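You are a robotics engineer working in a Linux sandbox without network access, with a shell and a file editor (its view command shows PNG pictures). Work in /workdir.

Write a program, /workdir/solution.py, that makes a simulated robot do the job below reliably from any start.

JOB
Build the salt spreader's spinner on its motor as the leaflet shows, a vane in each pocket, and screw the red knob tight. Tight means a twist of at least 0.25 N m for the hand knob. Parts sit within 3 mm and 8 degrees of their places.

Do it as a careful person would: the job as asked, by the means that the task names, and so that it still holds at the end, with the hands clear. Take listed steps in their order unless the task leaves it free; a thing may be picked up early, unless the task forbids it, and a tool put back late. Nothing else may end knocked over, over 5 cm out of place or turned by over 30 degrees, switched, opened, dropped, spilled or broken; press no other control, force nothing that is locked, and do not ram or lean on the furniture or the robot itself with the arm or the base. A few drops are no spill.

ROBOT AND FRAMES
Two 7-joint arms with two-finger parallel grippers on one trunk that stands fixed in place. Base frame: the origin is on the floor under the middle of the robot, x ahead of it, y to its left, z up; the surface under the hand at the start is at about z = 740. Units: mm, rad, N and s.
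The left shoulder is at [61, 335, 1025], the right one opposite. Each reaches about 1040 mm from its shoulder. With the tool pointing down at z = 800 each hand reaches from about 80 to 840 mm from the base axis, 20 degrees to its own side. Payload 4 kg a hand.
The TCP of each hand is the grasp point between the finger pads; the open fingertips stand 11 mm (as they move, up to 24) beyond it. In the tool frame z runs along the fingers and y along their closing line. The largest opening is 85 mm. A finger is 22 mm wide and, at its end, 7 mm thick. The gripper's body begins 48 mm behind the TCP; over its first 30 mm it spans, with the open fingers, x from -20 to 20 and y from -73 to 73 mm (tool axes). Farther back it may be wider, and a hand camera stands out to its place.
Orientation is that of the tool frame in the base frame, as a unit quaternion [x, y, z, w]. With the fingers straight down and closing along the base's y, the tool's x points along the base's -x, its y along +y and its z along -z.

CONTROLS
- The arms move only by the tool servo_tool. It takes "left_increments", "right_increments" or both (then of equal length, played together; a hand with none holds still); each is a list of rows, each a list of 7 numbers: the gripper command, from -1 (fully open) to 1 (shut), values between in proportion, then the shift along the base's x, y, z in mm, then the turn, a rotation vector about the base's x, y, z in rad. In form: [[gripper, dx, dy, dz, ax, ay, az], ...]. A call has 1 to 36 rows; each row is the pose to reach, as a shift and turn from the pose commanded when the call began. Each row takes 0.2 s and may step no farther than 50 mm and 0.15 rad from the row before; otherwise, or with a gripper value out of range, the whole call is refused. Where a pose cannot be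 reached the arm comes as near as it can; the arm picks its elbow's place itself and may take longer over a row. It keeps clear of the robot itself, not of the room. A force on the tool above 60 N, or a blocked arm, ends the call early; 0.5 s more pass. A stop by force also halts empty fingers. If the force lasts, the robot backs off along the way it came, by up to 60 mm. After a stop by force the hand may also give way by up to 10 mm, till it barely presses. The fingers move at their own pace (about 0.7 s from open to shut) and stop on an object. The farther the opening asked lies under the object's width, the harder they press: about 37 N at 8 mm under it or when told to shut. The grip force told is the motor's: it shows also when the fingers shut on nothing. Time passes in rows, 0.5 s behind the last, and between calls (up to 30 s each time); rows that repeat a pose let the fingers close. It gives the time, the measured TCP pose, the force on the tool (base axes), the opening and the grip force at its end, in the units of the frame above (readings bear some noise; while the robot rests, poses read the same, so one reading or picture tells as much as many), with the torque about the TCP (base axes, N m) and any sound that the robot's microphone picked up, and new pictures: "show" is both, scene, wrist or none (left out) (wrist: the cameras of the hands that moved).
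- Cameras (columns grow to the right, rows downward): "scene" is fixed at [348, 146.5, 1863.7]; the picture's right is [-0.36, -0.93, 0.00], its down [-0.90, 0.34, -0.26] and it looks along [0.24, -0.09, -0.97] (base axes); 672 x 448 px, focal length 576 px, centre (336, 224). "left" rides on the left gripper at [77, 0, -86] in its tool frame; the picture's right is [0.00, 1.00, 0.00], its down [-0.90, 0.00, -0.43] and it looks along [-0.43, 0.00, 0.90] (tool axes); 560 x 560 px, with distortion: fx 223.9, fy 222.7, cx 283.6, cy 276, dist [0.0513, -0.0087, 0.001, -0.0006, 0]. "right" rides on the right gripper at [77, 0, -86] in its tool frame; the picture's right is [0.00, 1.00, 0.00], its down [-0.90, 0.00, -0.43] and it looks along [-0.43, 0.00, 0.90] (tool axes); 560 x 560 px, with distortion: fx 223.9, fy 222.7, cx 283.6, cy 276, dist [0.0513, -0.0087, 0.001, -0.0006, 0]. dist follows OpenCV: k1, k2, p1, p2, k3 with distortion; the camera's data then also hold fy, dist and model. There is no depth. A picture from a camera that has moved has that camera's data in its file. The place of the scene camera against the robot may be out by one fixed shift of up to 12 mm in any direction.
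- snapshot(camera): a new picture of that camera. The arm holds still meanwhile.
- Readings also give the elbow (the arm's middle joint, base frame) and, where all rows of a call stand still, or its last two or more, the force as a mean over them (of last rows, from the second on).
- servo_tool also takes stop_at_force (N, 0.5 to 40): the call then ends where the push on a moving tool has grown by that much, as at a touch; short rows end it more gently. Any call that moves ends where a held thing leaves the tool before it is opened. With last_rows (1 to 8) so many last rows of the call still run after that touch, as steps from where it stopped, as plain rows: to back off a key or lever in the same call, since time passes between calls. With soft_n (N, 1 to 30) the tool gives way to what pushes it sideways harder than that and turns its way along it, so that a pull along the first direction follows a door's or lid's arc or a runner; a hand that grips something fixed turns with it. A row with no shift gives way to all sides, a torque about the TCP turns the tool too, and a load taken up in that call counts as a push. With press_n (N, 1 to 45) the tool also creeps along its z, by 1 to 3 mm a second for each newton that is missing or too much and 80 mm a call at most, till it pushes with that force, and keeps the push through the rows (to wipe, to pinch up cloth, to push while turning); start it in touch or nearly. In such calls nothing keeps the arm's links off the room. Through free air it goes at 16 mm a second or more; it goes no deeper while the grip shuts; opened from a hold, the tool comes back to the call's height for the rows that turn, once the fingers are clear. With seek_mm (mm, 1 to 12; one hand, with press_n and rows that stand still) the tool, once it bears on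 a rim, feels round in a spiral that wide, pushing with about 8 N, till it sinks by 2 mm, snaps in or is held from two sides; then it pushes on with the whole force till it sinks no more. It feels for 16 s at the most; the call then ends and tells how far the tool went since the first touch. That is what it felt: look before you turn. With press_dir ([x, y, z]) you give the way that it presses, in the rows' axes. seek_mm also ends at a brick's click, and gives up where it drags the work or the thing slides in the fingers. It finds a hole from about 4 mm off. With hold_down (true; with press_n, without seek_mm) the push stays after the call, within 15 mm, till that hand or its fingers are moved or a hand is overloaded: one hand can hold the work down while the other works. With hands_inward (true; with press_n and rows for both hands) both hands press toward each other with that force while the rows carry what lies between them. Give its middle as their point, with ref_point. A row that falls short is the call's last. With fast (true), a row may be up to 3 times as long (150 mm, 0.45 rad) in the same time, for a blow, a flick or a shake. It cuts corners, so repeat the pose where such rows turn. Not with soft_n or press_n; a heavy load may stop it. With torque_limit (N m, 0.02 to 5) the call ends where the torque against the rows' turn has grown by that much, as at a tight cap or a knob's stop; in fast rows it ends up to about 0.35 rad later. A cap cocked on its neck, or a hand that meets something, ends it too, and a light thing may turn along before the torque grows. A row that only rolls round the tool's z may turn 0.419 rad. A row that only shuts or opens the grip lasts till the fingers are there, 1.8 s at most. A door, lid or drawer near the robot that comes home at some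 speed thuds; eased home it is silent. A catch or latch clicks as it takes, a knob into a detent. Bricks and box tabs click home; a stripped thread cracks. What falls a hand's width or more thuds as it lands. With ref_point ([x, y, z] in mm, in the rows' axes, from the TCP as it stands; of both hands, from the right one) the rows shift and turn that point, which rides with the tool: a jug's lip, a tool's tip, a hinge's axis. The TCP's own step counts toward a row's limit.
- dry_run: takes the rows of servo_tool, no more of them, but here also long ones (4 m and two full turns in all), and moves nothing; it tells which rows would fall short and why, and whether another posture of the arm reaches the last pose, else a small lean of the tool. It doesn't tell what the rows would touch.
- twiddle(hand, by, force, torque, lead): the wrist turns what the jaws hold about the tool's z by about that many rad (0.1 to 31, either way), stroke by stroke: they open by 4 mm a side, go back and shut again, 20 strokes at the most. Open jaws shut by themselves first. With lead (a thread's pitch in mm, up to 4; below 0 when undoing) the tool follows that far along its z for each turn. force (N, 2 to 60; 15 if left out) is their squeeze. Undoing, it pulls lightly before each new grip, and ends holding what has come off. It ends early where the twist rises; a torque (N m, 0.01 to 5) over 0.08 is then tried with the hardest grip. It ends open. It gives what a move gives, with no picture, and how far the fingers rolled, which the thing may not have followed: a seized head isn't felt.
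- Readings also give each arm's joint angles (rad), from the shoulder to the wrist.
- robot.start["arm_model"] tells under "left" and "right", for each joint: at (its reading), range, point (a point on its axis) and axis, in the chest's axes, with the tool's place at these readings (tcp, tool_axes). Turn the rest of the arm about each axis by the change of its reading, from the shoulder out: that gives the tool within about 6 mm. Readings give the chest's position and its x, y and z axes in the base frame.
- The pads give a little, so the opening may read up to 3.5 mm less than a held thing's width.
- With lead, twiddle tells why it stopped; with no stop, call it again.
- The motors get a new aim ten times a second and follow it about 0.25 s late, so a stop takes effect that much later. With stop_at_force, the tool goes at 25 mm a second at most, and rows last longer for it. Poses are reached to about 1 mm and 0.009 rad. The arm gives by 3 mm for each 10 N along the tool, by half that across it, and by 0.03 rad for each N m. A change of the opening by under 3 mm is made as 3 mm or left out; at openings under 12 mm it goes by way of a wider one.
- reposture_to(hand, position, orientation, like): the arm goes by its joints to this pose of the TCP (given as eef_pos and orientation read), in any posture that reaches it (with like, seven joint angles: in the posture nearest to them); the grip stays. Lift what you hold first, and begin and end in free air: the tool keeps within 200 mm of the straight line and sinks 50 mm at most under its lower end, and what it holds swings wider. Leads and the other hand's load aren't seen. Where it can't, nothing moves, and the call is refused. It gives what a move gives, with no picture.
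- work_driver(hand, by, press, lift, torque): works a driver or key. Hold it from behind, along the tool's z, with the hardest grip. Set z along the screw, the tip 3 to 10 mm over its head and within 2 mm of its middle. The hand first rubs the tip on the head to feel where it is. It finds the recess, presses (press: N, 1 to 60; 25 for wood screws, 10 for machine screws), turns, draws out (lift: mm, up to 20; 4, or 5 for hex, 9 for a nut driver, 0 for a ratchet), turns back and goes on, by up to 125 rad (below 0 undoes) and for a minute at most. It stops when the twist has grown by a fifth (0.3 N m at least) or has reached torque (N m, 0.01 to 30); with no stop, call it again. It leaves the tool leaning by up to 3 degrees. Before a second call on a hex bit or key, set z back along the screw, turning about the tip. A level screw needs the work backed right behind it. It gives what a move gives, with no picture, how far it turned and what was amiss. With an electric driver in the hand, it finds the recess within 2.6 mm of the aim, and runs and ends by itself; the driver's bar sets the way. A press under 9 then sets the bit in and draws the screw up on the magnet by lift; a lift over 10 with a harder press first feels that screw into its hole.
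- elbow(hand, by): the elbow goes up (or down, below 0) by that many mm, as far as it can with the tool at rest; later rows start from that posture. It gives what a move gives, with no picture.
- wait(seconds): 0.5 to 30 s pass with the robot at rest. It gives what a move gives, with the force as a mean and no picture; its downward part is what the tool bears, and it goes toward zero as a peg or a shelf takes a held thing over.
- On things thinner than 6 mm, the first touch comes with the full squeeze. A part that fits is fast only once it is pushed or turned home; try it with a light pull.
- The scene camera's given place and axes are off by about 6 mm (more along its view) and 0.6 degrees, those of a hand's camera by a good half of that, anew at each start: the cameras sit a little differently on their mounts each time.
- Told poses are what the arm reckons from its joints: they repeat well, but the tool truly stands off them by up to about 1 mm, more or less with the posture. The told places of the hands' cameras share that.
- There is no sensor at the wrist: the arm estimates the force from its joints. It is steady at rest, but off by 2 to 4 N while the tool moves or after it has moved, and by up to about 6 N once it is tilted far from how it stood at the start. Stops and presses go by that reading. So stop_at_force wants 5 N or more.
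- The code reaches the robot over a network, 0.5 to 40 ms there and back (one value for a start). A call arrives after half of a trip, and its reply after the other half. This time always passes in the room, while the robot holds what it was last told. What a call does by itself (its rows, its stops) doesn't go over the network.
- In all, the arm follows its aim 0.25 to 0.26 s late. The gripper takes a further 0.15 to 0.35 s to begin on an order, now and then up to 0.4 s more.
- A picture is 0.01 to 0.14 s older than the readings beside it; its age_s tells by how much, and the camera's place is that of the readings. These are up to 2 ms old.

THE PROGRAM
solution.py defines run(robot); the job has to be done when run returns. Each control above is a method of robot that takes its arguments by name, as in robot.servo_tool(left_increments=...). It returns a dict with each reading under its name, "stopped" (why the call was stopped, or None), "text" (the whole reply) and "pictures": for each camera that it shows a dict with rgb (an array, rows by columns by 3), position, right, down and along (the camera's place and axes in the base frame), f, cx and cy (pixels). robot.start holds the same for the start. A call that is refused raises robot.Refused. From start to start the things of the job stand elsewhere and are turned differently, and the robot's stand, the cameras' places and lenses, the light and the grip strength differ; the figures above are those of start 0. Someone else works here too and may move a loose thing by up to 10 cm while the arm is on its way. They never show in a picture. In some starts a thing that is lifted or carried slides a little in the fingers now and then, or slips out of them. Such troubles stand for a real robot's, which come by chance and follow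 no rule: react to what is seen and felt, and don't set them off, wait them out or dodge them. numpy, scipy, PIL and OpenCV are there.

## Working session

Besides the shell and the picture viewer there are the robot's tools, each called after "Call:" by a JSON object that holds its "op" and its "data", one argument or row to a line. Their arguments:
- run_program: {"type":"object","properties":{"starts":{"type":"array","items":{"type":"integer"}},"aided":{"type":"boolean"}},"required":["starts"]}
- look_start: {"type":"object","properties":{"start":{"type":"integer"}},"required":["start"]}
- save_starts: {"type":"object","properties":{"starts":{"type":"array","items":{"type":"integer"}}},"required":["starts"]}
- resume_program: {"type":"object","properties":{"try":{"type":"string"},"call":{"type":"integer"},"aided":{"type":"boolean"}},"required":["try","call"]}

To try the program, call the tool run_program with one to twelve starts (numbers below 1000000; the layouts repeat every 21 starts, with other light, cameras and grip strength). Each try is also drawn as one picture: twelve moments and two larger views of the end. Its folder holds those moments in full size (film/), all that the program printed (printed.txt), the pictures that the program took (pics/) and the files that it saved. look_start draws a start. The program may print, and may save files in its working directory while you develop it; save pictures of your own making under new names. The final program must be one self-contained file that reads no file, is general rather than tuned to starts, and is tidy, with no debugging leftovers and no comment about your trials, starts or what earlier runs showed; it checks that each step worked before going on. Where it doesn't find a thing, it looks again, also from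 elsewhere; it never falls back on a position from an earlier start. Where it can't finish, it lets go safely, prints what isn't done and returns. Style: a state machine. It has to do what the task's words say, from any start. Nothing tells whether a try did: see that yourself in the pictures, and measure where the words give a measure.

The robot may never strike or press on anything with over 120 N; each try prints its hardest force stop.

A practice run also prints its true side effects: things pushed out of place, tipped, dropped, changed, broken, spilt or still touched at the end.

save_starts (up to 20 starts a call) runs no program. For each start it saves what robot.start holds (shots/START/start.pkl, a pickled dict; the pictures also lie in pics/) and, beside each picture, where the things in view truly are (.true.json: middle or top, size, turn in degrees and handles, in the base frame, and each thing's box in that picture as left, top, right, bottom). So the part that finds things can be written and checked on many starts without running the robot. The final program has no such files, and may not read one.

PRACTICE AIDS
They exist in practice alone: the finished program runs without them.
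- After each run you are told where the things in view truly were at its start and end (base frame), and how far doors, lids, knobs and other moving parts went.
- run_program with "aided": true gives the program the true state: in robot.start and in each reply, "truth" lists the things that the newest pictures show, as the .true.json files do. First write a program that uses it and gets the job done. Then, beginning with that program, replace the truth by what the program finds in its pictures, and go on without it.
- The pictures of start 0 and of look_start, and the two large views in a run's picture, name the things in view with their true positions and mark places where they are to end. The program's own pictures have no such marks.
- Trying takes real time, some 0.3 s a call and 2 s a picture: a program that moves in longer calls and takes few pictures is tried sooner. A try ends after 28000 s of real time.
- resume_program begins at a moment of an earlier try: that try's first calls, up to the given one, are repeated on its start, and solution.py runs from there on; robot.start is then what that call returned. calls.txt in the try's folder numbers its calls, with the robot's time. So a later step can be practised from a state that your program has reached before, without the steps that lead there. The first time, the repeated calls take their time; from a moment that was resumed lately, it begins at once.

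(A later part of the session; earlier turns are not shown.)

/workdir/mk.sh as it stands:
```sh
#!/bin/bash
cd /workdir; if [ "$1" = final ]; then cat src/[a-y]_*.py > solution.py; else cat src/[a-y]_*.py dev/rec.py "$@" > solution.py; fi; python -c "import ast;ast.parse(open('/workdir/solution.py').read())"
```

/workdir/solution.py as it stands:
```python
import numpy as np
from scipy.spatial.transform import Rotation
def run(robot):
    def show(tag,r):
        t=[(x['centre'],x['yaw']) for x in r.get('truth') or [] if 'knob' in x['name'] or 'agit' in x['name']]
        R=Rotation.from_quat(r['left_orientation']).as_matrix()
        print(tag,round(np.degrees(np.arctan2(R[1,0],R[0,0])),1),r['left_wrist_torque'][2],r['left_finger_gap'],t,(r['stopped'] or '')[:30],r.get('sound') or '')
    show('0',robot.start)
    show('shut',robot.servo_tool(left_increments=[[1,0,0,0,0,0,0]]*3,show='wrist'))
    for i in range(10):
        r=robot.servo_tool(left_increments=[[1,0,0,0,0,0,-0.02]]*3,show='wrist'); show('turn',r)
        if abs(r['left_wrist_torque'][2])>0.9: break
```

```bash
cd /workdir; cat src/c_finding.py src/d_hand.py
```

```text
# ---------------------------------------------------------------- finding things

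BENCH_X, BENCH_Y, CELL = (280.0, 1000.0), (-620.0, 620.0), 2.0

# The height and the radii of the circles by which each round thing is noticed.
CIRCLES = {"motor": (35.5, 40.8), "disc": (9, 99.5), "hub": (20, 26, 8), "seal": (10, 21, 10.7), "knob": (28, 19.8),
           "cone": (15, 28), "washer": (8, 17, 10.5), "agitator": (18, 16, 8)}


def has_colour(kind, colours):
    """Which of these colours, given as shares of the table's, can belong to that kind of thing."""
    red, green, blue = np.moveaxis(colours, -1, 0)
    bright = colours.max(axis=-1)
    grey = bright < 1.3 * colours.min(axis=-1) + 0.05
    return {"vane": grey & (bright < 0.5),
            "motor": grey & (bright < 0.75),
            "agitator": grey & (bright > 0.25),
            "washer": grey & (bright > 0.55),
            "hub": grey & (bright > 0.45),
            "cone": blue > 1.35 * green + 0.03,
            "seal": (red > 1.5 * green + 0.03) & (green < 1.6 * blue + 0.03),
            "knob": (red > 1.6 * green + 0.03) & (green < 1.6 * blue + 0.03),
            "disc": (red > 1.3 * green + 0.03) & (green > 1.5 * blue)}[kind]


def shown_share(view, thing, others):
    """The share of the thing that nothing hides in this view."""
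    points = thing.pose.out(thing.shape.core[::1 + len(thing.shape.core) // 80])
    shown = view.framed(points) & ~view.behind_hand(points)
    for other in others:
        if other is not thing:
            shown &= ~hides(other, points, unit(view.camera.t - points))
    return shown.mean(), points[shown]


def believable(view, thing, others=(), least_shown=0.6):
    """Whether both the edges and the colour in the picture bear out the fitted thing."""
    share, points = shown_share(view, thing, others)
    if share < least_shown or thing.score < (0.58 if thing.kind in ("vane", "agitator") else 0.7):
        return False
    colours = view.colours(view.project(points)) / view.white
    top_middle = thing.pose.out([[0, 0, 0.7 * thing.shape.height]])
    middle = view.colours(view.project(top_middle))[0] / view.white
    if thing.kind in ("seal", "knob") and has_colour("seal", middle) != (thing.kind == "knob"):
        return False
    return has_colour(thing.kind, colours).mean() > 0.6


def circle_seeds(view, kind, level, count=4):
    """The places on this level at which the picture, seen in plan, best shows the thing's circle."""
    height, radius = CIRCLES[kind][:2]
    xs, ys = np.arange(*BENCH_X, CELL), np.arange(*BENCH_Y, CELL)
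    points = np.dstack([*np.meshgrid(xs, ys), np.full((len(ys), len(xs)), level + height)])
    plan = view.colours(view.project(points))
    gx, gy = cv2.Sobel(plan, cv2.CV_32F, 1, 0) / 8, cv2.Sobel(plan, cv2.CV_32F, 0, 1) / 8
    doubled = np.dstack([(gx * gx - gy * gy).sum(2), (2 * gx * gy).sum(2)])
    doubled *= (view.framed(points) / ((gx * gx + gy * gy).sum(2) + 30.0))[..., None]
    reach = int(radius / CELL) + 3
    dx, dy = np.meshgrid(*[np.arange(-reach, reach + 1) * CELL] * 2)

    def band(middle):
        weights = np.exp(-0.5 * ((np.hypot(dx, dy) - middle) / 1.3) ** 2)
        return weights / weights.sum()

    bands, angle = np.mean([band(r) for r in CIRCLES[kind][1:]], axis=0), 2 * np.arctan2(dy, dx)
    merit = sum(cv2.filter2D(doubled[..., i], -1, bands * wave(angle)) for i, wave in enumerate((np.cos, np.sin)))
    merit *= cv2.filter2D(has_colour(kind, plan / view.white).astype(np.float32), -1, band(radius - 4)) > 0.55
    peaks = np.argwhere((merit > 0.3) & (merit == cv2.dilate(merit, np.ones((11, 11)))))
    peaks = sorted(peaks, key=lambda peak: -merit[tuple(peak)])[:count]
    return [(xs[column], ys[row]) for row, column in peaks]


def patches(view, kind, height, areas):
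    """The middle and the long direction, at that height, of each patch with the thing's colour."""
    mask = has_colour(kind, view.image / view.white).astype(np.uint8)
    count, labels, stats, _ = cv2.connectedComponentsWithStats(cv2.morphologyEx(mask, cv2.MORPH_OPEN, np.ones((2, 2))))
    for label in range(1, count):
        if not 25 < stats[label, cv2.CC_STAT_AREA] < 20000:
            continue
        points = view.on_level(np.argwhere(labels == label)[:, ::-1], height)
        if not on_bench(points.mean(axis=0)):
            continue
        spreads, axes = np.linalg.eigh(np.cov(points[:, :2].T))
        if areas[0] < 12 * np.sqrt(abs(spreads.prod())) < areas[1]:
            yield points.mean(axis=0), np.arctan2(axes[1, 1], axes[0, 1])


def on_bench(point):
    return BENCH_X[0] < point[0] < BENCH_X[1] and BENCH_Y[0] < point[1] < BENCH_Y[1]


def find(view, kind, others=(), level=TABLE_Z):
    """The upright things of that kind that the picture shows on this level, apart from the known others."""
    shape = SHAPES[kind]
    if kind == "vane":
        seeds = [(*middle[:2], yaw + np.linspace(-0.36, 0.36, 7), 9)
                 for middle, yaw in patches(view, kind, level + 14, (400, 4500))]
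    else:
        yaws = np.arange(0, shape.period, 0.09 if kind == "disc" else 0.17) if shape.period else [0.0]
        seeds = [(x, y, yaws, 3) for x, y in circle_seeds(view, kind, level, 1 if kind in ("disc", "motor") else 4)]
    found = []
    for x, y, yaws, span in seeds:
        thing = Thing(kind, upright(x, y, level))
        if not any(overlaps(thing, other) for other in (*others, *found)):
            refine([view], place_roughly(view, thing, span, yaws, others), ON_TABLE, others)
            if believable(view, thing, others) and (kind != "motor" or face_motor(view, thing)):
                thing.pose.t[2] = level
                found.append(thing)
    return found


def overlaps(thing, other):
    middle = thing.pose.out([[0, 0, thing.shape.height / 2]])
    return other.shape.distance(other.pose.into(middle))[0] < 4


def face_motor(view, motor):
    """Turns the motor so that its can lies where the picture shows one. False if it shows none."""
    can = np.c_[np.linspace(60, 110, 12), np.zeros(12), np.full(12, 35.0)]
    poses = [Pose(motor.pose.t, rot_z(turn) @ motor.pose.R) for turn in (0, PI)]
    dark = [has_colour("vane", view.colours(view.project(pose.out(can))) / view.white).mean() for pose in poses]
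    motor.pose = poses[int(np.argmax(dark))]
    return max(dark) > 0.7 > min(dark)


def find_leaflet(view):
    """The leaflet, noticed by its round drawing of the spinner, or None."""
    found = []
    for middle, _ in patches(view, "disc", TABLE_Z + ROUND_DRAWING[2], (150, 9000)):
        best = (0.0, None)
        for yaw in np.arange(-0.5, 0.51, 0.04):
            pose = Pose(middle - rot_z(yaw) @ ROUND_DRAWING, rot_z(yaw))
            best = max(best, sweep(Outline(view, SHAPES["leaflet"].edges), pose, 24, 1.5), key=lambda fit: fit[0])
        found.append(best)
    merit, pose = max(found, key=lambda fit: fit[0], default=(0.0, None))
    if pose is None:
        return None
    leaflet = refine([view], Thing("leaflet", pose), ON_TABLE, reaches=(4, 3, 3, 2, 2))
    return leaflet if leaflet.score > 0.73 else None


def sight_on_seat(views, part, seat, others):
    """Measures a part that was let go at its seat, where it may also have caught higher up."""
    level = rot_z(seat.yaw)
    start = Pose(seat.t, rot_z(seat.yaw if part.kind != "knob" else part.pose.yaw))
    if part.kind == "vane":
        spread = np.array([2, 1, 3, 0.01, 0.08, 0.02])
        guesses = [start @ Pose((0, 0, z), rot([0, tip, 0])) for z, tip in ((0, 0), (3, 0.09), (3, -0.09), (6, 0))]
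    else:
        spread = np.array([1, 1, 4, 0.02, 0.02, 0.05])
        turns = np.arange(0, PI / 3, 0.17) if part.kind == "knob" else [0]
        guesses = [start @ upright(0, 0, z, turn) for z in (0, 5, part.pose.t[2] - seat.t[2]) for turn in turns]
    fits = [refine(views, Thing(part.kind, guess), spread, others, axes=level) for guess in guesses]
    best = max(fits, key=lambda fit: fit.score)
    part.pose, part.score = best.pose, best.score


# ---------------------------------------------------------------- the hands

MAX_GAP = 85.0
WRIST_BACK = 309.5      # from the TCP back to the wrist's middle
SHOULDERS = {"left": np.array([60.0, 333.0, 1025.0]), "right": np.array([60.0, -333.0, 1025.0])}
EASY_JOINTS = {"left": [0.1, 0.35, -0.55, 1.35, 0.2, 1.5, 2.5], "right": [-0.5, 0.3, -1.1, 1.4, 0.27, 1.6, 2.5]}


class Setback(Exception):
    """A step did not go as planned and has to be thought over."""


class Stance:
    """Where a hand is to be: the TCP, the camera side's heading (not wrapped) and the fingers' lean."""

    def __init__(self, t, heading, lean):
        self.t, self.heading, self.lean = np.array(t, float), heading, lean

    @property
    def pose(self):
        return Pose(self.t, tool_axes(self.heading, self.lean))

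    def shifted(self, by):
        return Stance(self.t + by, self.heading, self.lean)

    def raised(self, by):
        return self.shifted(UP * by)

    def at_height(self, z):
        return self.raised(z - self.t[2])

    def toward(self, other, share):
        return Stance(self.t + share * (other.t - self.t), self.heading + share * (other.heading - self.heading),
                      self.lean + share * (other.lean - self.lean))


def looking_at(point, distance, heading, lean):
    """The stance from which the hand's camera looks straight at the point."""
    return Stance(np.asarray(point) - tool_axes(heading, lean) @ CAMERA.out([0, 0, distance]), heading, lean)


def in_steps(stances, pace):
    """The way from the first stance through the others, cut into steps of at most pace mm."""
    way = []
    for last, stance in zip(stances, stances[1:]):
        turn = np.hypot(stance.heading - last.heading, stance.lean - last.lean)
        count = int(np.ceil(max(np.linalg.norm(stance.t - last.t) / pace, turn / 0.125) - 0.01))
        way += [last.toward(stance, (i + 1) / count) for i in range(count)] + [stance] * (count > 0)
    return way or stances[-1:]


class Hand:
    """One arm with its gripper and camera."""

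    def __init__(self, robot, side):
        self.robot, self.side = robot, side
        self.sign = 1 if side == "right" else -1
        self.heading = self.sign * PI
        self.grip = -1.0
        self.mount = np.zeros(6)
        self.motor = None       # the motor's pose as this arm reckons it
        self.read(robot.start)

    def read(self, reply):
        side = self.side
        self.pose = Pose(reply[side + "_eef_pos"], Rotation.from_quat(reply[side + "_orientation"]).as_matrix())
        self.aim = self.pose
        self.gap = float(reply[side + "_finger_gap"])
        self.joints = np.array(reply[side + "_joint angles"], float)
        closing = self.pose.R[:, 1]
        self.heading += wrap(np.arctan2(closing[0], -closing[1]) - self.heading)
        return reply

    @property
    def stance(self):
        return Stance(self.pose.t, self.heading, float(np.arctan2(self.pose.R[2, 0], -self.pose.R[2, 2])))

    def wrist(self, stance):
        """The way from the shoulder to the wrist in that stance."""
        return stance.t - WRIST_BACK * stance.pose.R[:, 2] - SHOULDERS[self.side]

    def strain(self, stance):
        """How awkward that stance is for the arm; infinite if it is out of reach."""
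        wrist, turn = self.wrist(stance), self.sign * stance.heading
        reach = np.linalg.norm(wrist)
        if not (320 < reach < 730 and -2.0 < turn < 3.4) or flat_distance(wrist + SHOULDERS[self.side], (0, 0)) < 230:
            return np.inf
        if np.arccos(unit(wrist) @ stance.pose.R[:, 2]) - np.arccos(reach / 735) > 1.85:
            return np.inf
        return (max(reach - 685, 0) / 15) ** 2 + (max(400 - reach, 0) / 30) ** 2 + 0.25 * (turn - 0.8) ** 2

    def send(self, poses, **options):
        """Plays these poses as rows. Returns why the call was stopped, or None."""
        rows = [[self.grip, *map(float, pose.t - self.aim.t), *map(float, rot_vector(pose.R @ self.aim.R.T))]
                for pose in poses]
        reply = self.read(self.robot.servo_tool(**{self.side + "_increments": rows}, **options))
        if not reply["stopped"] and "press_n" not in options and np.linalg.norm(self.pose.t - poses[-1].t) < 6:
            self.aim = poses[-1]
        return reply["stopped"]

    def move(self, *stances, pace=40.0, **options):
        """Moves through the stances. Returns why it was stopped, or None."""
        way = in_steps([self.stance, *stances], pace)
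        while way:
            turned = np.abs([stance.heading - self.heading for stance in way[:36]])
            count = int(np.argmax(np.append(turned, PI) > 2.8))
            stopped = self.send([stance.pose for stance in way[:count]], **options)
            if stopped:
                return stopped
            way = way[count:]
        return None

    def go(self, *stances, **options):
        """Moves through free air and makes sure that the hand arrives."""
        stopped = self.move(*stances, **options)
        if not stopped and self.misses(stances[-1], 1.7):
            self.aim = self.pose        # pressing leaves the arm's aim off its place
            stopped = self.move(stances[-1], **options)
        if stopped or self.misses(stances[-1], 5):
            raise Setback(f"the {self.side} hand did not get through: {stopped or 'out of reach'}")

    def misses(self, stance, by):
        error = self.pose.inverse() @ stance.pose
        return max(np.linalg.norm(error.t), 100 * np.linalg.norm(rot_vector(error.R))) > by

    def feel_in(self, width):
        """Presses down lightly and feels round for the hole."""
        return self.send([self.aim] * 3, press_n=9, press_dir=[0, 0, -1], seek_mm=width)

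    def rub(self, *shifts):
        """Presses down lightly while the hand goes to and fro."""
        poses = [stance.pose for stance in in_steps([self.stance.shifted(by) for by in (0, *shifts, 0)], 1.0)]
        return self.send(poses, press_n=7, press_dir=[0, 0, -1])

    def set_gap(self, gap):
        grip = float(np.clip(1 - 2 * gap / MAX_GAP, -1, 1))
        if grip != self.grip:
            self.grip = grip
            self.send([self.aim] * 2)

    def take_easy_posture(self):
        """Brings an arm whose shoulder is wound up into the posture that reaches the whole bench."""
        if abs(self.joints[0] - EASY_JOINTS[self.side][0]) > 1.4:
            self.read(self.robot.reposture_to(
                hand=self.side, position=self.pose.t.tolist(), like=EASY_JOINTS[self.side],
                orientation=Rotation.from_matrix(self.pose.R).as_quat().tolist()))

    def look(self):
        picture = self.robot.snapshot(camera=self.side)["pictures"][self.side]
        return View(picture, self.pose.t, self.gap, self.mount)
```

```bash
cd /workdir; cat src/e_planning.py
```

```text
# ---------------------------------------------------------------- the bench

COUNTS = {"disc": 1, "cone": 1, "knob": 1, "seal": 1, "washer": 1, "agitator": 1, "hub": 1, "vane": 4}
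FARTHEST_SIGHT = 520.0


class Bench:
    """What is known of the things on the bench."""

    def __init__(self):
        self.motor = self.leaflet = None
        self.loose, self.built = [], {}

    def things(self, but=None):
        every = (self.motor, self.leaflet, *self.built.values(), *self.loose)
        return [thing for thing in every if thing not in (None, but)]

    def ready(self, kind):
        return [thing for thing in self.loose if thing.kind == kind and not thing.doubted]

    def missing(self, held=None):
        """The kinds of which fewer parts are known than the job has."""
        away = [thing.kind for thing in (*self.built.values(), held) if thing]
        return [kind for kind, count in COUNTS.items() if len(self.ready(kind)) + away.count(kind) < count]

    def notice(self, view, held=None, wanted=None):
        """Checks the loose parts against the picture, and looks in it for those that are missing."""
        for thing in list(self.loose):
            self.check(view, thing, [*self.things(thing), *filter(None, [held])], thing is wanted)
        for kind in self.missing(held):
            sure = [thing for thing in (*self.things(), held) if thing and not thing.doubted]
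            for thing in find(view, kind, sure):
                thing.seen_from = np.linalg.norm(thing.pose.t - view.camera.t)
                if thing.seen_from < FARTHEST_SIGHT:
                    self.add(thing)

    def check(self, view, thing, others, wanted):
        """Measures a known part anew, or doubts it if the picture should show it and does not."""
        distance = np.linalg.norm(thing.pose.t - view.camera.t)
        share = shown_share(view, thing, others)[0]
        if not wanted and (distance > FARTHEST_SIGHT or share < 0.6):
            return
        seen = place_roughly(view, Thing(thing.kind, thing.pose), 9, others=others)
        refine([view], seen, ON_TABLE, others, (4, 3, 2, 2, 1.5, 1.5))
        if believable(view, seen, others, 0.3):
            if distance < thing.seen_from + 60 or flat_distance(seen.pose.t, thing.pose.t) > 4:
                thing.pose = Pose([*seen.pose.t[:2], thing.pose.t[2]], seen.pose.R)
                thing.score, thing.seen_from = seen.score, distance
            thing.doubted = False
        elif wanted or share > 0.85:
            thing.doubted = True

    def add(self, thing):
        """Takes a newly found part for the doubted one that it overlaps, or else for the nearest of its kind."""
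        self.loose = [old for old in self.loose if not overlaps(thing, old)]
        if thing.kind not in self.missing() or sum(t.kind == thing.kind for t in self.things()) >= COUNTS[thing.kind]:
            doubted = [old for old in self.loose if old.doubted and old.kind == thing.kind]
            if doubted:
                self.loose.remove(min(doubted, key=lambda old: flat_distance(old.pose.t, thing.pose.t)))
        self.loose.append(thing)


# ---------------------------------------------------------------- planning

def clearance(poses, balls, obstacles):
    """The least room between the obstacles and the balls that ride on these poses."""
    centres = np.concatenate([pose.out(balls[:, :3]) for pose in poses])
    radii = np.tile(balls[:, 3], len(poses))
    if (centres[:, 2] - radii).min() < TABLE_Z + 0.5:
        return -1.0
    least = 60.0
    for thing in obstacles:
        local = thing.pose.into(centres)
        near = np.linalg.norm(local, axis=1) - radii < np.hypot(thing.shape.radius, thing.shape.height) + least
        if near.any():
            least = min(least, (thing.shape.distance(local[near]) - radii[near]).min())
    return least


def load_balls(kind, held):
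    """Balls in the tool frame that outline a held part."""
    shape = SHAPES[kind]
    rim = shape.edges[::3, :3]
    points = np.vstack([rim, rim * [1, 1, 0], shape.core])
    return np.c_[held.out(points), np.ones(len(points))]


def within_reach(hand, stance):
    """The stance, drawn toward the shoulder as far as the arm needs."""
    wrist = hand.wrist(stance)
    allowed = np.sqrt(max(722 ** 2 - wrist[2] ** 2, 1.0))
    return stance.shifted(np.append(wrist[:2], 0) * min(allowed / np.hypot(*wrist[:2]) - 1, 0))


def ways(start, goal, axis):
    """Ways from start to goal that rise in one place, cross over and sink in another."""
    def outward(end):
        away = np.append(unit(end.t[:2] - axis[:2]), 0)
        return [end.shifted(away * by) for by in (0, 35, 70, 110)]

    risers = outward(start) + [start.toward(goal, share) for share in np.arange(0.1, 0.95, 0.1)]
    yield [goal]
    for z in np.unique(np.maximum(TABLE_Z + np.array([0, 130, 200, 260, 330]), max(start.t[2], goal.t[2]))):
        for riser, sinker in itertools.product(risers, outward(goal)):
            yield [riser.at_height(start.t[2]), riser.at_height(z), sinker.at_height(z), sinker, goal]
        around = start.toward(goal, 0.5).shifted([-150, 0, 0])
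        yield [start.at_height(z), around.at_height(z), goal.at_height(z), goal]


def route(hand, goal, balls, obstacles, axis, loaded=False):
    """The stances by which the hand gets to the goal, clear of the obstacles. A load is kept low."""
    start = hand.stance

    def length(way):
        points = np.array([stance.t for stance in (start, *way)])
        heights = (points[1:, 2] + points[:-1, 2]) / 2 - TABLE_Z
        return np.linalg.norm(np.diff(points, axis=0), axis=1) @ (heights if loaded else np.ones(len(way)))

    wanted = min(18.0, *(clearance([end.pose], balls, obstacles) - 1 for end in (start, goal)))
    options = [[within_reach(hand, stance) for stance in way[:-1]] + [goal] for way in ways(start, goal, axis)]
    best = (min(wanted, 1.0), None)
    for way in sorted(options, key=length):
        steps = in_steps([start, *way], 15.0)
        if all(290 < np.linalg.norm(hand.wrist(step)) < 733 for step in steps):
            room = clearance([step.pose for step in steps], balls, obstacles)
            if room >= wanted:
                return way
            best = max(best, (room, way), key=lambda option: option[0])
    if best[1] is None:
        raise Setback(f"no clear way for the {hand.side} hand")
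    return best[1]


class Grip:
    """How a kind of part is taken."""

    def __init__(self, width, band, leans, turn=0.0, every=None, squeeze=None):
        self.width = width          # between the pads
        self.band = band            # the heights on the part that the pads may cover
        self.leans = leans          # the best one first
        self.turn, self.every = turn, every     # headings against the part's yaw; any if every is None
        self.shut = 0.0 if squeeze is None else width - squeeze

    def headings(self, thing):
        first, step = (thing.pose.yaw + self.turn, self.every) if self.every else (0.0, PI / 12)
        return [h for h in first + step * np.arange(-int(7 / step), int(7 / step) + 1) if abs(h) < 3.4]

    def stance(self, thing, heading, lean):
        """The stance in which the pads cover the band, their lower corner at its foot."""
        low, high = self.band
        middle, slope = (high - low) / 2, np.tan(max(lean, 1e-3))
        ahead = (min(middle / slope, 2 * PAD_HALF / np.cos(lean) - middle * slope) - middle * slope) / 2
        corner = thing.pose.t + UP * low - ahead * np.array([np.cos(heading), np.sin(heading), 0])
        return Stance(corner - tool_axes(heading, lean) @ [-PAD_HALF, 0, fingertip(self.width)], heading, lean)


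GRIPS = {"seal": Grip(42, (2, 10), (0.58, 0.5), squeeze=4),
         "hub": Grip(52, (2.5, 20), (0.58, 0.5)),
         "disc": Grip(35.6, (11.5, 24), (0.47, 0.55)),
         "vane": Grip(11.4, (11, 28), (0.2, 0.35, 0.5, 0.05), every=PI),
         "cone": Grip(58, (4, 15.5), (0.4, 0.3, 0.5)),
         "agitator": Grip(32, (6, 18), (0.5, 0.35, 0.62), turn=PI / 4, every=PI / 2),
         "washer": Grip(34, (1.8, 8), (0.5, 0.35, 0.62)),
         "knob": Grip(38, (10, 28), (0.0,), every=PI / 3)}
ANY_LEANS = (0.3, 0.1, 0.5, 0.7)
SLACK = 13.0            # how much wider than the part the fingers open
HOVER = 55.0            # how high over a grasp the hand stops to look


def placing(held, target, heading, period=None):
    """The stance, near that heading, which brings the held part upright to the target."""
    lean = float(np.arctan2(held.R[0, 2], -held.R[2, 2]))
    if period:
        heading += wrap(target.yaw - Pose(R=tool_axes(heading, lean) @ held.R).yaw, period)
    return Stance(target.t - tool_axes(heading, lean) @ held.t, heading, lean)


def effort(hand, stance, rise, gap, obstacles):
    """The cost of coming down into that stance from rise mm higher; infinite if it can't be done."""
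    strain = max(hand.strain(stance), hand.strain(stance.raised(rise)))
    if strain == np.inf:
        return strain
    room = clearance([stance.raised(z).pose for z in np.linspace(0, rise, int(rise / 18) + 2)], hand_balls(gap), obstacles)
    return strain + (max(12 - room, 0) / 4) ** 2 if room > 1.0 else np.inf


def pick_effort(hand, thing, stance, obstacles):
    """The cost of taking the thing in that stance, which is higher where the camera can't see it."""
    cost = effort(hand, stance, HOVER, GRIPS[thing.kind].width + SLACK, obstacles)
    lift = [thing.pose.shifted(UP * z) for z in np.linspace(8, HOVER, 5)]
    apart = [other for other in obstacles if flat_distance(other.pose.t, thing.pose.t) > 8]
    if cost == np.inf or clearance(lift, load_balls(thing.kind, Pose()), apart) < 1.0:
        return np.inf
    return cost + 4 * (hidden_share(stance.raised(HOVER).pose.out(CAMERA.t), thing, apart) > 0)


def hidden_share(eye, thing, others):
    points = thing.pose.out(thing.shape.core[::1 + len(thing.shape.core) // 12])
    hidden = [hides(other, points, unit(eye - points)) for other in others if other is not thing]
    return np.any(hidden, axis=0).mean()


def best_placing(hand, kind, held, target, rise, obstacles, any_yaw=False):
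    """The cost and the stance with which the hand best sets the held part on the target."""
    period = None if any_yaw or kind == "knob" else SHAPES[kind].period
    step = period or PI / 4
    options = [placing(held, target, target.yaw + step * turn, period) for turn in range(-int(7 / step), int(7 / step) + 1)]
    costs = [effort(hand, stance, rise, GRIPS[kind].width + SLACK, obstacles) for stance in options]
    return min(costs), options[int(np.argmin(costs))]


class Plan:
    """A part, the hand and stance that take it, and where it is to go."""

    def __init__(self, hand, part, pick, target, cost, aside):
        self.hand, self.part, self.pick, self.target, self.cost = hand, part, pick, target, cost
        self.aside = aside      # whether the target is a free spot on the table, not the part's seat
        self.grip = GRIPS[part.kind]


def best_plan(hands, parts, target_for, rise, obstacles, failures=(), aside=False):
    """The cheapest way to bring one of the parts to target_for(hand), or None."""
    picks = []
    for part, hand in itertools.product(parts, hands):
        grip, others = GRIPS[part.kind], [thing for thing in obstacles if thing is not part]
        for (rank, lean), heading in itertools.product(enumerate(ANY_LEANS if aside else grip.leans), grip.headings(part)):
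            stance = grip.stance(part, heading, lean)
            cost = 1.5 * rank + 4 * max(hand.sign * part.pose.t[1] + 20, 0) / 100
            cost += 5 * sum(side == hand.side and abs(heading - failed) < 0.4 for side, failed in failures)
            picks.append((cost + hand.strain(stance), cost, hand, part, stance, others))
    best = None
    for least, cost, hand, part, stance, others in sorted(picks, key=lambda pick: pick[0]):
        if least >= (best.cost if best else np.inf):
            break
        cost += pick_effort(hand, part, stance, others)
        if cost < (best.cost if best else np.inf):
            target = target_for(hand)
            cost += best_placing(hand, part.kind, stance.pose.inverse() @ part.pose, target, rise, others, aside)[0] / 2
            if cost < (best.cost if best else np.inf):
                best = Plan(hand, part, stance, target, cost, aside)
    return best


def free_spot(bench, part):
    """A place near the part, well clear of the spinner and of everything else."""
    axis = bench.motor.pose.t
    spots = np.array([(x, y, TABLE_Z + 5) for x in np.arange(430, 621, 10) for y in np.arange(-380, 381, 10)])
    room = np.min([thing.shape.distance(thing.pose.into(spots)) for thing in bench.things(part)], axis=0)
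    room = np.minimum(room, np.hypot(*(spots - axis)[:, :2].T) - 130) - part.shape.radius
    best = np.argmax(6 * np.minimum(room, 55) - np.linalg.norm(spots - part.pose.t, axis=1))
    return upright(*spots[best, :2], TABLE_Z)


def side_view(hand, part, obstacles):
    """A stance from which the camera sees the part's flank."""
    def cost(stance):
        across = abs(np.cos(stance.heading - part.pose.yaw)) if part.kind == "vane" else 0.0
        hidden = hidden_share(stance.pose.out(CAMERA.t), part, obstacles)
        return effort(hand, stance, 0, hand.gap, obstacles) + 6 * across + 8 * hidden + abs(stance.heading - hand.heading)

    return min((looking_at(part.middle, distance, hand.sign * turn, -0.3)
                for turn in np.arange(-6, 13) * PI / 12 for distance in (190, 230)), key=cost)
```

```bash
cd /workdir; cat src/f_job.py; cat dev/rec.py dev/resume.sh dev/lib.py
```

```text
# ---------------------------------------------------------------- the job

class Step:
    """A step of the leaflet: a part and the height of its foot over the table when it sits."""

    def __init__(self, kind, seat, pocket=None):
        self.kind, self.seat, self.pocket = kind, seat, pocket
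        self.name = kind if pocket is None else f"vane {pocket + 1}"
        self.entry = POCKET_DEPTH if kind == "vane" else max(SHAFT_TOP - seat, 0)     # where its fit begins
        self.rise = 40.0 if kind == "vane" else STUD_TOP + 14 - seat                  # where it is clear

    def place(self, motor, disc=None):
        if self.pocket is None:
            return motor @ upright(0, 0, self.seat)
        turn = rot_z(self.pocket * PI / 2)
        return disc.pose @ Pose(turn @ [POCKET_MIDDLE, 0, DISC_FACE - POCKET_DEPTH], turn)


STEPS = [Step("seal", 45), Step("hub", 55), Step("disc", 75), *(Step("vane", 78, pocket) for pocket in (0, 1, 2, 3)),
         Step("cone", 84), Step("agitator", 118), Step("washer", 136), Step("knob", 144)]

PARKED = {"left": Stance([370, 400, 1010], -2.4, 0.1), "right": Stance([370, -400, 1010], 2.4, 0.1)}
# Heading, lean and distance of the pictures by which a camera is set against the motor.
MOTOR_VIEWS = [(3.0, -0.3, 260), (1.6, 0.15, 245), (1.57, 0.58, 210), (0, 0.58, 210), (0, 0.3, 250)]
# Points of the table under which the right hand looks for things, and its heading; the left hand mirrors them.
LOOKOUTS = [(450, -200, 0.0), (660, -260, 0.0), (400, -20, 0.0), (500, -330, -1.2), (560, -330, 1.4), (560, -180, 3.0)]
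TRIES_PER_STEP = 8
BETWEEN_FINGERS = np.array([4, 4, 0.1, 1e-4, 1e-4, 0.2])
THREAD_PITCH, KNOB_TORQUE = 1.25, 0.45


class State(enum.Enum):
    FIND_MOTOR = enum.auto()
    SET_CAMERAS = enum.auto()
    SURVEY = enum.auto()
    CHOOSE = enum.auto()
    APPROACH = enum.auto()
    GRASP = enum.auto()
    CARRY = enum.auto()
    SET_DOWN = enum.auto()
    SLIDE_ON = enum.auto()
    SEAT_VANE = enum.auto()
    SCREW = enum.auto()
    CHECK = enum.auto()
    RECOVER = enum.auto()
    FINISH = enum.auto()
    END = enum.auto()


class Job:
    """The state machine. Each state is the method of its name, which returns the next state."""

    def __init__(self, robot):
        self.robot = robot
        self.hands = [Hand(robot, "right"), Hand(robot, "left")]
        self.bench = Bench()
        self.steps = list(STEPS)
        self.plan = None
        self.held = None        # the pose of the plan's part in the tool frame, while it is held
        self.tries, self.failures = 0, []

    def run(self, state=State.FIND_MOTOR):
        while state is not State.END:
            try:
                state = getattr(self, state.name.lower())()
            except (Setback, self.robot.Refused) as setback:
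                print(f"{state.name}: {setback}")
                self.tries += 1
                if state is State.FINISH:
                    break
                state = State.RECOVER if self.tries < 2 * TRIES_PER_STEP else State.FINISH
        if self.steps:
            print("Not done:", ", ".join(step.name for step in self.steps))
        else:
            print("The spinner is built and its knob is tight.")

    # ------------------------------------------------------------ helpers

    @property
    def step(self):
        return self.steps[0]

    def carried(self):
        """The held part where it is now, or None."""
        if self.held is None:
            return None
        self.plan.part.pose = self.plan.hand.pose @ self.held
        return self.plan.part

    def seat(self, hand):
        return self.step.place(hand.motor, self.bench.built.get("disc"))

    def travel(self, hand, goal):
        """Takes the hand to the goal by a clear way, with the other one out of it."""
        for other in self.hands:
            if other is not hand and np.linalg.norm(other.pose.t - PARKED[other.side].t) > 20:
                self.steer(other, PARKED[other.side])
        self.steer(hand, goal)

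    def steer(self, hand, goal):
        loaded = self.held is not None and hand is self.plan.hand
        balls = hand_balls(hand.gap)
        if loaded:
            balls = np.vstack([balls, load_balls(self.plan.part.kind, self.held)])
        axis = self.bench.motor.pose.t if self.bench.motor else goal.t
        hand.go(*route(hand, goal, balls, self.bench.things(), axis, loaded), pace=22.0 if loaded else 40.0)

    def lookouts(self):
        """Pictures of the bench from one place after the other."""
        for (x, y, heading), hand in itertools.product(LOOKOUTS, self.hands):
            stance = looking_at((x, hand.sign * y, TABLE_Z), 340, hand.sign * heading, 0.44)
            if hand.strain(stance) < np.inf:
                self.travel(hand, stance)
                yield hand.look()

    # ------------------------------------------------------------ getting to know the bench

    def find_motor(self):
        first = [View(self.robot.start["pictures"][hand.side], hand.pose.t, hand.gap, hand.mount) for hand in self.hands]
        for hand, view in zip(self.hands, first):
            hand.mount = mount_from_pads(view)
            hand.take_easy_posture()
        for view in itertools.chain(first, self.lookouts()):
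            found = find(view, "motor")
            if found:
                self.bench.motor = found[0]
                return State.SET_CAMERAS
        print("The motor was not found.")
        return State.FINISH

    def set_cameras(self):
        """Sets each hand's camera, and its idea of the motor's place, by pictures from five sides."""
        bench = self.bench
        for hand in self.hands[::-1]:
            views = []
            for heading, lean, distance in MOTOR_VIEWS:
                stance = looking_at(bench.motor.pose.out([0, 0, 100]), distance, hand.sign * heading, lean)
                self.travel(hand, within_reach(hand, stance))
                views.append(hand.look())
            motor = Thing("motor", upright(*bench.motor.pose.t[:2], TABLE_Z, bench.motor.pose.yaw))
            hand.mount = calibrate(hand.mount, views, [(view, motor) for view in views], (7, 5, 4, 3, 2, 2, 1.5, 1.5))
            if np.mean([Outline.of(view, motor).support(motor.pose) for view in views]) < 0.6:
                raise Setback("the pictures of the motor don't agree")
            hand.motor, bench.motor = upright(*motor.pose.t, motor.pose.yaw), motor
            for view in views[::-1]:
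                bench.leaflet = bench.leaflet or find_leaflet(view)
            for view in views[::-2]:
                bench.notice(view)
        return State.SURVEY

    def survey(self):
        """Looks from place after place till every part that is still needed is known."""
        views = self.lookouts()
        while self.bench.missing() or not self.bench.leaflet:
            view = next(views, None)
            if view is None:
                break
            self.bench.leaflet = self.bench.leaflet or find_leaflet(view)
            self.bench.notice(view)
        if self.bench.ready(self.step.kind):
            return State.CHOOSE
        print(f"No {self.step.kind} was found.")
        return State.FINISH

    # ------------------------------------------------------------ taking a part

    def choose(self):
        """Picks the next part and the way to take it. One that is hard to get at is first moved aside."""
        if not self.steps or self.tries >= TRIES_PER_STEP:
            return State.FINISH
        bench, step = self.bench, self.step
        parts = bench.ready(step.kind)
        parts = [part for part in parts if part.pose.t[2] > TABLE_Z + 20] or parts
        if not parts:
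            return State.SURVEY
        hemmed_in = self.under_spinner() if step.kind == "disc" else []
        self.plan = None if hemmed_in else best_plan(self.hands, parts, self.seat, step.rise, bench.things(), self.failures)
        for part in hemmed_in or parts:
            if self.plan is None:
                spot = free_spot(bench, part)
                self.plan = best_plan(self.hands, [part], lambda hand: spot, HOVER, bench.things(), self.failures, True)
        if self.plan is None:
            print(f"No way to take the {step.kind}.")
            return State.FINISH
        return State.APPROACH

    def under_spinner(self):
        """The loose parts that the disc and its vanes would put out of easy reach."""
        motor = self.bench.motor
        spinner = [motor] + [Thing("disc", motor.pose.shifted(UP * z)) for z in (75, 87, 99)]

        def hemmed_in(part):
            grip = GRIPS[part.kind]
            return all(pick_effort(hand, part, grip.stance(part, heading, lean), spinner) > 6
                       for hand in self.hands for lean in grip.leans for heading in grip.headings(part))

        return [part for part in self.bench.loose if part.kind != "disc" and not part.doubted
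                and flat_distance(part.pose.t, motor.pose.t) < 190 and hemmed_in(part)]

    def approach(self):
        """Goes over the part and looks at it from close by."""
        plan, hand, part = self.plan, self.plan.hand, self.plan.part
        hand.set_gap(plan.grip.width + SLACK)
        self.travel(hand, plan.pick.raised(HOVER))
        self.bench.notice(hand.look(), wanted=part)
        if part.doubted or part not in self.bench.loose:
            print(f"The {part.kind} is not where it was.")
            self.tries += 0.5
            return State.CHOOSE
        self.aim_at_part()
        return State.GRASP

    def aim_at_part(self):
        plan, part = self.plan, self.plan.part
        heading = min(plan.grip.headings(part), key=lambda h: abs(h - plan.pick.heading))
        plan.pick = plan.grip.stance(part, heading, plan.pick.lean)
        if pick_effort(plan.hand, part, plan.pick, self.bench.things(part)) == np.inf:
            raise Setback(f"no room to take the {part.kind} this way")

    def grasp(self):
        plan, hand, part = self.plan, self.plan.hand, self.plan.part
        hand.go(plan.pick.raised(HOVER - 15), pace=15)
        hand.go(plan.pick, pace=5, stop_at_force=10)
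        view = hand.look()
        seen = place_roughly(view, Thing(part.kind, part.pose), 5)
        if not believable(view, refine([view], seen, BETWEEN_FINGERS), least_shown=0.2):
            raise Setback(f"the {part.kind} is not between the fingers")
        part.pose = seen.pose
        self.aim_at_part()
        if hand.misses(plan.pick, 1.7):
            hand.go(plan.pick, pace=2)
        hand.set_gap(plan.grip.shut)
        if not self.still_held():
            raise Setback(f"the fingers did not get the {part.kind}")
        self.bench.loose.remove(part)
        if part.kind == "vane":
            part.pose = Pose(part.pose.t, rot_z(wrap(hand.heading - part.pose.yaw, PI)) @ part.pose.R)
        self.held = hand.pose.inverse() @ part.pose
        self.held.t[1] = 0.0
        hand.go(hand.stance.raised(HOVER), pace=12)
        return State.CARRY

    def still_held(self):
        return -5.5 < self.plan.hand.gap - self.plan.grip.width < 4.5

    # ------------------------------------------------------------ putting it in its place

    def carry(self):
        plan, hand = self.plan, self.plan.hand
        rise = HOVER if plan.aside else self.step.rise
        cost, stance = best_placing(hand, plan.part.kind, self.held, plan.target, rise, self.bench.things(), plan.aside)
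        if cost == np.inf:
            raise Setback(f"the {plan.part.kind} can't be set in as it is held")
        self.travel(hand, stance.raised(rise))
        if not self.still_held():
            raise Setback(f"the {plan.part.kind} has slipped out")
        if plan.aside:
            return State.SET_DOWN
        return {"knob": State.SCREW, "vane": State.SEAT_VANE}.get(plan.part.kind, State.SLIDE_ON)

    def sight_in_hand(self):
        """Looks how the part lies in the fingers now, and returns the picture."""
        hand, part = self.plan.hand, self.carried()
        view, level = hand.look(), rot_z(hand.heading)
        spin = 0.005 if part.kind in ("vane", "knob") else 0.15
        sink = 0.2 if part.kind == "vane" else 1.5      # the pocket's edges below it mislead about a vane's height
        kept = refine([view], Thing(part.kind, part.pose), np.array([0.3, 0.3, 0.2, 0.003, 0.003, 0.005]), axes=level)
        slid = place_roughly(view, Thing(part.kind, part.pose), 6)
        refine([view], slid, np.array([4, 0.4, sink, 0.003, 0.005, spin]), reaches=(4, 3, 2, 2, 1.5, 1.5), axes=level)
        seen = slid if slid.score > kept.score + 0.06 else kept
        if not self.still_held():
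            raise Setback(f"the {part.kind} has slipped out")
        if seen.score < 0.45:
            raise Setback(f"the {part.kind} does not lie well in the fingers")
        self.held = hand.pose.inverse() @ seen.pose
        return view

    def set_down(self):
        plan, hand = self.plan, self.plan.hand
        self.bench.notice(self.sight_in_hand(), self.carried())
        down = placing(self.held, plan.target, hand.heading)
        hand.go(down.raised(HOVER - 10), pace=15)
        hand.move(down.raised(-0.5), pace=4, stop_at_force=8)
        part = self.let_go()
        part.pose, part.seen_from = upright(*part.pose.t[:2], TABLE_Z, part.pose.yaw), np.inf
        self.bench.loose.append(part)
        hand.go(hand.stance.raised(HOVER), pace=15)
        self.bench.notice(hand.look(), wanted=part)
        return State.CHOOSE

    def let_go(self):
        part = self.carried()
        self.held = None
        self.plan.hand.set_gap(self.plan.grip.width + SLACK)
        return part

    def line_up(self):
        """Brings the part right over its seat. Returns the stance in which it sits."""
        hand = self.plan.hand
        seated = placing(self.held, self.seat(hand), hand.heading, self.plan.part.shape.period)
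        hand.go(seated.at_height(hand.pose.t[2]))
        return seated

    def lower(self, seated):
        """Lowers the part till it bears, slowly where its fit begins. Returns how much too high it stands."""
        hand, entry = self.plan.hand, self.step.entry
        for height, pace, force in ((entry + 5, 4, 8), (max(entry - 7, -2), 1.5, 8), (-2, 4, 14)):
            if hand.pose.t[2] - seated.t[2] > height + 2.5:
                if hand.move(seated.raised(height), pace=pace, stop_at_force=force):
                    break
        if not self.still_held():
            raise Setback(f"the {self.step.kind} has slipped out")
        return hand.pose.t[2] - seated.t[2]

    def slide_on(self):
        """Lowers the part down the shaft, feeling for the way in where it catches."""
        hand, step = self.plan.hand, self.step
        self.sight_in_hand()
        seated = self.line_up()
        for _ in range(2):
            if self.lower(seated) < np.clip(step.entry - 12, 2.5, 7):
                return State.CHECK
            hand.feel_in(3)
            seated = hand.stance.at_height(seated.t[2])
        if self.lower(seated) < max(step.entry - 10, 9):
            return State.CHECK
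        raise Setback(f"the {step.kind} does not go on")

    def seat_vane(self):
        """Lowers the vane into its pocket and rubs it lengthwise, so that both its ends drop in."""
        hand = self.plan.hand
        hand.go(hand.stance.raised(22 - self.step.rise), pace=12)
        self.sight_disc(self.sight_in_hand())
        if self.lower(self.line_up()) > 4:
            hand.feel_in(3)
        along = self.seat(hand).R[:, 0]
        hand.rub(-2.2 * along, 2.2 * along)
        return State.CHECK

    def sight_disc(self, *views):
        """Measures the disc anew, as it has some play on the shaft."""
        disc = self.bench.built["disc"]
        others = [*self.bench.things(disc), *filter(None, [self.carried()])]
        spread = np.array([2, 2, 1, 0.005, 0.005, 0.08])
        seen = refine(views, Thing("disc", disc.pose), spread, others, (6, 4, 3, 2, 1.5, 1.5))
        if seen.score < 0.6:
            raise Setback("the disc does not show")
        disc.pose = upright(*seen.pose.t, seen.pose.yaw)

    def screw(self):
        plan, hand, step = self.plan, self.plan.hand, self.step
        self.sight_in_hand()
        seated = placing(self.held, self.seat(hand), hand.heading)
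        hand.go(seated.raised(step.rise - 8), pace=5)
        hand.move(seated, pace=1.5, stop_at_force=6)
        for _ in range(6):
            reply = hand.read(self.robot.twiddle(hand=hand.side, by=31, force=25, torque=KNOB_TORQUE, lead=THREAD_PITCH))
            print(reply["text"])
            if reply["stopped"] or hand.pose.t[2] - seated.t[2] < 1:
                break
        return State.CHECK

    def check(self):
        """Lets go, draws back and looks from above and from the side whether the part sits."""
        hand, step, bench = self.plan.hand, self.step, self.bench
        part = self.let_go()
        bench.loose.append(part)
        hand.go(hand.stance.raised(max(step.rise, 45)), pace=12)
        views = [hand.look()]
        self.travel(hand, side_view(hand, part, bench.things()))
        views.append(hand.look())
        if step.kind == "vane":
            self.sight_disc(*views)
        seat = self.seat(hand)
        sight_on_seat(views, part, seat, bench.things(part))
        ends = [[0, 0, 0]] if step.pocket is None else [[x, 0, 0] for x in (-34, 34)]
        error = part.pose.out(ends) - seat.out(ends)
        print("check", step.name, error.ravel(), part.score, [believable(v, part, bench.things(part), 0.2) for v in views])
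        if part.score < 0.55 or np.abs(error).max() > 2.8:
            raise Setback(f"the {step.kind} does not sit")
        bench.loose.remove(part)
        bench.built[step.name] = part
        self.steps.pop(0)
        self.tries, self.failures = 0, []
        return State.CHOOSE

    # ------------------------------------------------------------ setbacks and the end

    def recover(self):
        if self.plan is None:
            return State.FINISH if self.bench.motor is None else State.SET_CAMERAS
        hand = self.plan.hand
        self.failures.append((hand.side, self.plan.pick.heading))
        if self.held is not None and self.still_held():
            hand.move(hand.stance.raised(max(self.plan.target.t[2] + self.step.rise - self.carried().pose.t[2], 0)), pace=8)
            return State.CARRY
        lost = self.held is not None
        self.held = None
        hand.set_gap(self.plan.grip.width + SLACK)
        hand.move(hand.stance.at_height(max(hand.pose.t[2], self.plan.pick.t[2] + HOVER)), pace=15)
        if lost:
            self.failures.pop()
            spot = np.append(hand.pose.t[:2], TABLE_Z + 20)
            hand.set_gap(MAX_GAP)
            for heading, lean in ((0.8, 0.44), (2.4, -0.1), (-0.8, 0.1)):
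                self.travel(hand, within_reach(hand, looking_at(spot, 330, hand.sign * heading, lean)))
                self.bench.notice(hand.look())
        return State.CHOOSE

    def finish(self):
        for hand in self.hands:
            self.steer(hand, PARKED[hand.side])
        return State.END


def run(robot):
    Job(robot).run()


import pickle as _pk, time as _time
np.set_printoptions(precision=2,suppress=True,linewidth=200)
import builtins as _bi
_log=open('log.txt','w',buffering=1); _calls=[0]
def print(*a):
    t=' '.join(map(str,a)); _log.write(t+'\n')
    if not t.startswith(' ') and not t.startswith('check') and not t.endswith(']'): _bi.print(t[:110])
def _pack(o,memo):
    if isinstance(o,(list,tuple)): return type(o)(_pack(x,memo) for x in o)
    if isinstance(o,dict): return {k:_pack(x,memo) for k,x in o.items()}
    if type(o).__name__ in ('Job','Hand','Bench','Thing','Pose','Plan','Stance','Step','Grip'):
        if id(o) not in memo:
            memo[id(o)]=d={'__c':type(o).__name__}
            d.update({k:_pack(x,memo) for k,x in o.__dict__.items() if k not in('robot','shape','_r')})
        return memo[id(o)]
    return o
def _unpack(d,robot,memo):
    if isinstance(d,(list,tuple)): return type(d)(_unpack(x,robot,memo) for x in d)
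    if isinstance(d,dict) and '__c' in d:
        if id(d) not in memo:
            c=globals()[d['__c']]; o=memo[id(d)]=c.__new__(c)
            if c is Job: o.__init__(robot)
            if c is Bench: o.__init__()
            o.__dict__.update({k:_unpack(x,robot,memo) for k,x in d.items() if k!='__c'})
            if c in(Job,Hand): o.robot=robot
            if c is Thing: o.shape=SHAPES[o.kind]
        return memo[id(d)]
    if isinstance(d,dict): return {k:_unpack(x,robot,memo) for k,x in d.items()}
    return d
class _Counted:
    def __init__(s,r): s._r=r; s.start=r.start; s.Refused=r.Refused
    def __getattr__(s,n):
        f=getattr(s._r,n)
        def g(**k):
            _calls[0]+=1; r=f(**k)
            if n=='twiddle': print('    twiddle',k,r['stopped'],[l for l in r['text'].split('\n') if any(w in l for w in('rolled','strokes',k['hand']+'_eef',k['hand']+'_wrist'))])
            return r
        return g
_run=run
def run(robot): _run(_Counted(robot))
_n=[0]; _job=[None]; _t=[0.0]
_SHORT={'shaft seal':'seal','drive hub':'hub','spinner disc':'disc','spinner vane':'vane','clamp cone':'cone','salt agitator':'agitator','thrust washer':'washer','hand knob':'knob'}
def _rec(self):
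    r=self.robot.snapshot(camera=self.side); p=dict(r['pictures'][self.side])
    v=View(p,self.pose.t,self.gap,self.mount); _n[0]+=1; v.n=_n[0]; J=_job[0]
    p.update(tcp=v.tool.t,R=v.tool.R,gap=v.gap,mount=self.mount,truth=r.get('truth'),side=self.side,state=J._state,
             things=[(t.kind,t.pose.t,t.pose.R,t.doubted) for t in J.bench.things()],held=None if J.held is None else (J.plan.part.kind,J.held.t,J.held.R),
             part=J.plan and (J.plan.part.kind,J.plan.part.pose.t,J.plan.part.pose.R))
    _pk.dump(p,open(f'v_{_n[0]:03d}.pkl','wb'))
    s=f'    look {v.n}'
    if J._state=='recover' and r.get('truth'):
        s+=' '+str([(x['name'],x['centre'],x['yaw'],x['tilt']) for x in r['truth'] if _SHORT.get(x['name'])==J.plan.part.kind])
    elif J.plan and r.get('truth'):
        q=(self.pose@J.held) if J.held is not None else J.plan.part.pose
        T=[x for x in r['truth'] if _SHORT.get(x['name'])==J.plan.part.kind]
        if T:
            x=min(T,key=lambda x:flat_distance(x['centre'],q.t)); s+=f" true {x['centre']} yaw {x['yaw']} tilt {x['tilt']} | mine {q.out([0,0,J.plan.part.shape.height/2])} {np.degrees(q.yaw):.1f} tilt {np.degrees(q.tilt):.1f}"
    print(s); return v
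Hand.look=_rec
_send=Hand.send
def _s(self,poses,**o):
    st=_send(self,poses,**o); r=self._r
    t=[l for l in r['text'].split('\n') if not any(w in l for w in ('_eef','_orien','_ft_','_wrist','_finger','_grasp','_joint','_elbow','chest','allow a turn','mean force','time:','truth'))]
    print(f"    {self.side[0]} t={r['time']:.0f} n={len(poses)} {self.pose.t} h={self.heading:.2f} l={self.stance.lean:.2f} err={self.pose.t-poses[-1].t} F={np.array(r[self.side+'_ft_force'])} gap={self.gap} {o if o else ''} {' '.join(t)[:150]}")
    return st
Hand.send=_s
_read=Hand.read
def _r(self,reply): self._r=reply; return _read(self,reply)
Hand.read=_r
def _wrap(name):
    f=getattr(Job,name)
    def g(self):
        _job[0]=self; self._state=name; t0=_time.process_time(); print(f'{name.upper()} @{_calls[0]} [{self.steps[0].name if self.steps else ""}]')
        _pk.dump((name,_pack(self,{})),open(f'job_{_calls[0]:03d}_{name}.pkl','wb'))
        try: return f(self)
        finally:
            if name=='choose' and self.plan: p=self.plan; print(f'  plan {p.hand.side} {p.part.kind} {p.part.pose.t} h={p.pick.heading:.2f} l={p.pick.lean} cost={p.cost:.1f} aside={p.aside and p.target.t}')
            if name in('set_cameras',):
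                for h in self.hands: print('  mount',h.side,h.mount[:3],np.degrees(h.mount[3:]),h.motor and (h.motor.t,np.degrees(h.motor.yaw).round(2)))
                for t in self.bench.things(): print('  ',t.kind,t.pose.t,round(np.degrees(t.pose.yaw)),round(t.score,2),t.doubted)
            if _time.process_time()-t0>3: print(f'  cpu {_time.process_time()-t0:.1f}')
    setattr(Job,name,g)
for _x in State:
    if _x is not State.END: _wrap(_x.name.lower())
#!/bin/bash
# usage: resume.sh RUN jobfile-stem [extra.py]  : builds solution.py that resumes
cd /workdir; ./mk.sh $3
python - "$1" "$2" <<'P'
import sys,base64,glob
f=glob.glob(f'/workdir/runs/{sys.argv[1]}/job_{sys.argv[2]}*.pkl'); print(f)
b=base64.b64encode(open(sorted(f)[0],'rb').read()).decode()
open('/workdir/solution.py','a').write(f"""
import base64 as _b64
def run(robot):
    name,d=_pk.loads(_b64.b64decode('{b}')); _calls[0]={int(sys.argv[2][:3])}
    J=_unpack(d,_Counted(robot),{{}}); J._state=name; _job[0]=J
    if 'experiment' in globals(): return experiment(J)
    J.run(State[name.upper()])
""")
P
import glob,pickle,json,sys,time
for f in sorted(glob.glob('/workdir/src/[a-y]_*.py')): exec(compile(open(f).read(),f,'exec'))
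from mont import *
np.set_printoptions(precision=2,suppress=True,linewidth=170)
def oldview(run,n,mount=np.zeros(6)):
    p=pickle.load(open(f'/workdir/runs/{run}/v_{n}.pkl','rb')); v=View(p,p['tcp'],p['gap'],mount if mount is not None else p['mount']); v.rec=p; return v
def startview(s,h):
    S=pickle.load(open(f'/workdir/shots/{s}/start.pkl','rb'))
    return View(S['pictures'][h],S[h+'_eef_pos'],S[h+'_finger_gap'],np.zeros(6))
def overlay(v,thing,others=(),size=320,pad=8,gamma=.8,text=None):
    o=Outline.of(v,thing,others); uv=o.drawn(thing.pose)[0] if len(o.edges) else v.project(thing.pose.t[None])
    c=(uv.max(0)+uv.min(0))/2; r=np.ptp(uv,axis=0).max()/2+pad; s=size/2/r
    im=crop(v.rgb,c[0],c[1],r+.01,s,gamma)[:size,:size].copy()
    for u in uv: cv2.circle(im,tuple(int(round(a*4)) for a in (u-c+r)*s),4,(0,255,0),-1,cv2.LINE_AA,2)
    if text: cv2.putText(im,text,(3,14),0,.45,(255,255,0),1)
    return im
def fm(m): return f'{m[:3]} {np.degrees(m[3:6])}'
KIND={'shaft seal':'seal','drive hub':'hub','spinner disc':'disc','spinner vane':'vane','clamp cone':'cone','salt agitator':'agitator','thrust washer':'washer','hand knob':'knob'}
def truth(s):
    out=[]
    for c in ('scene','left','right'):
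        for x in json.load(open(f'/workdir/shots/{s}/pics/000_{c}.true.json'))['things']:
            if x['name'] in KIND and not any(flat_distance(t.pose.t,x['centre'])<3 for t in out):
                out.append(Thing(KIND[x['name']],upright(*x['centre'][:2],740,np.radians(x['yaw']))))
    return out+[Thing('motor',upright(660,0,740))]
```

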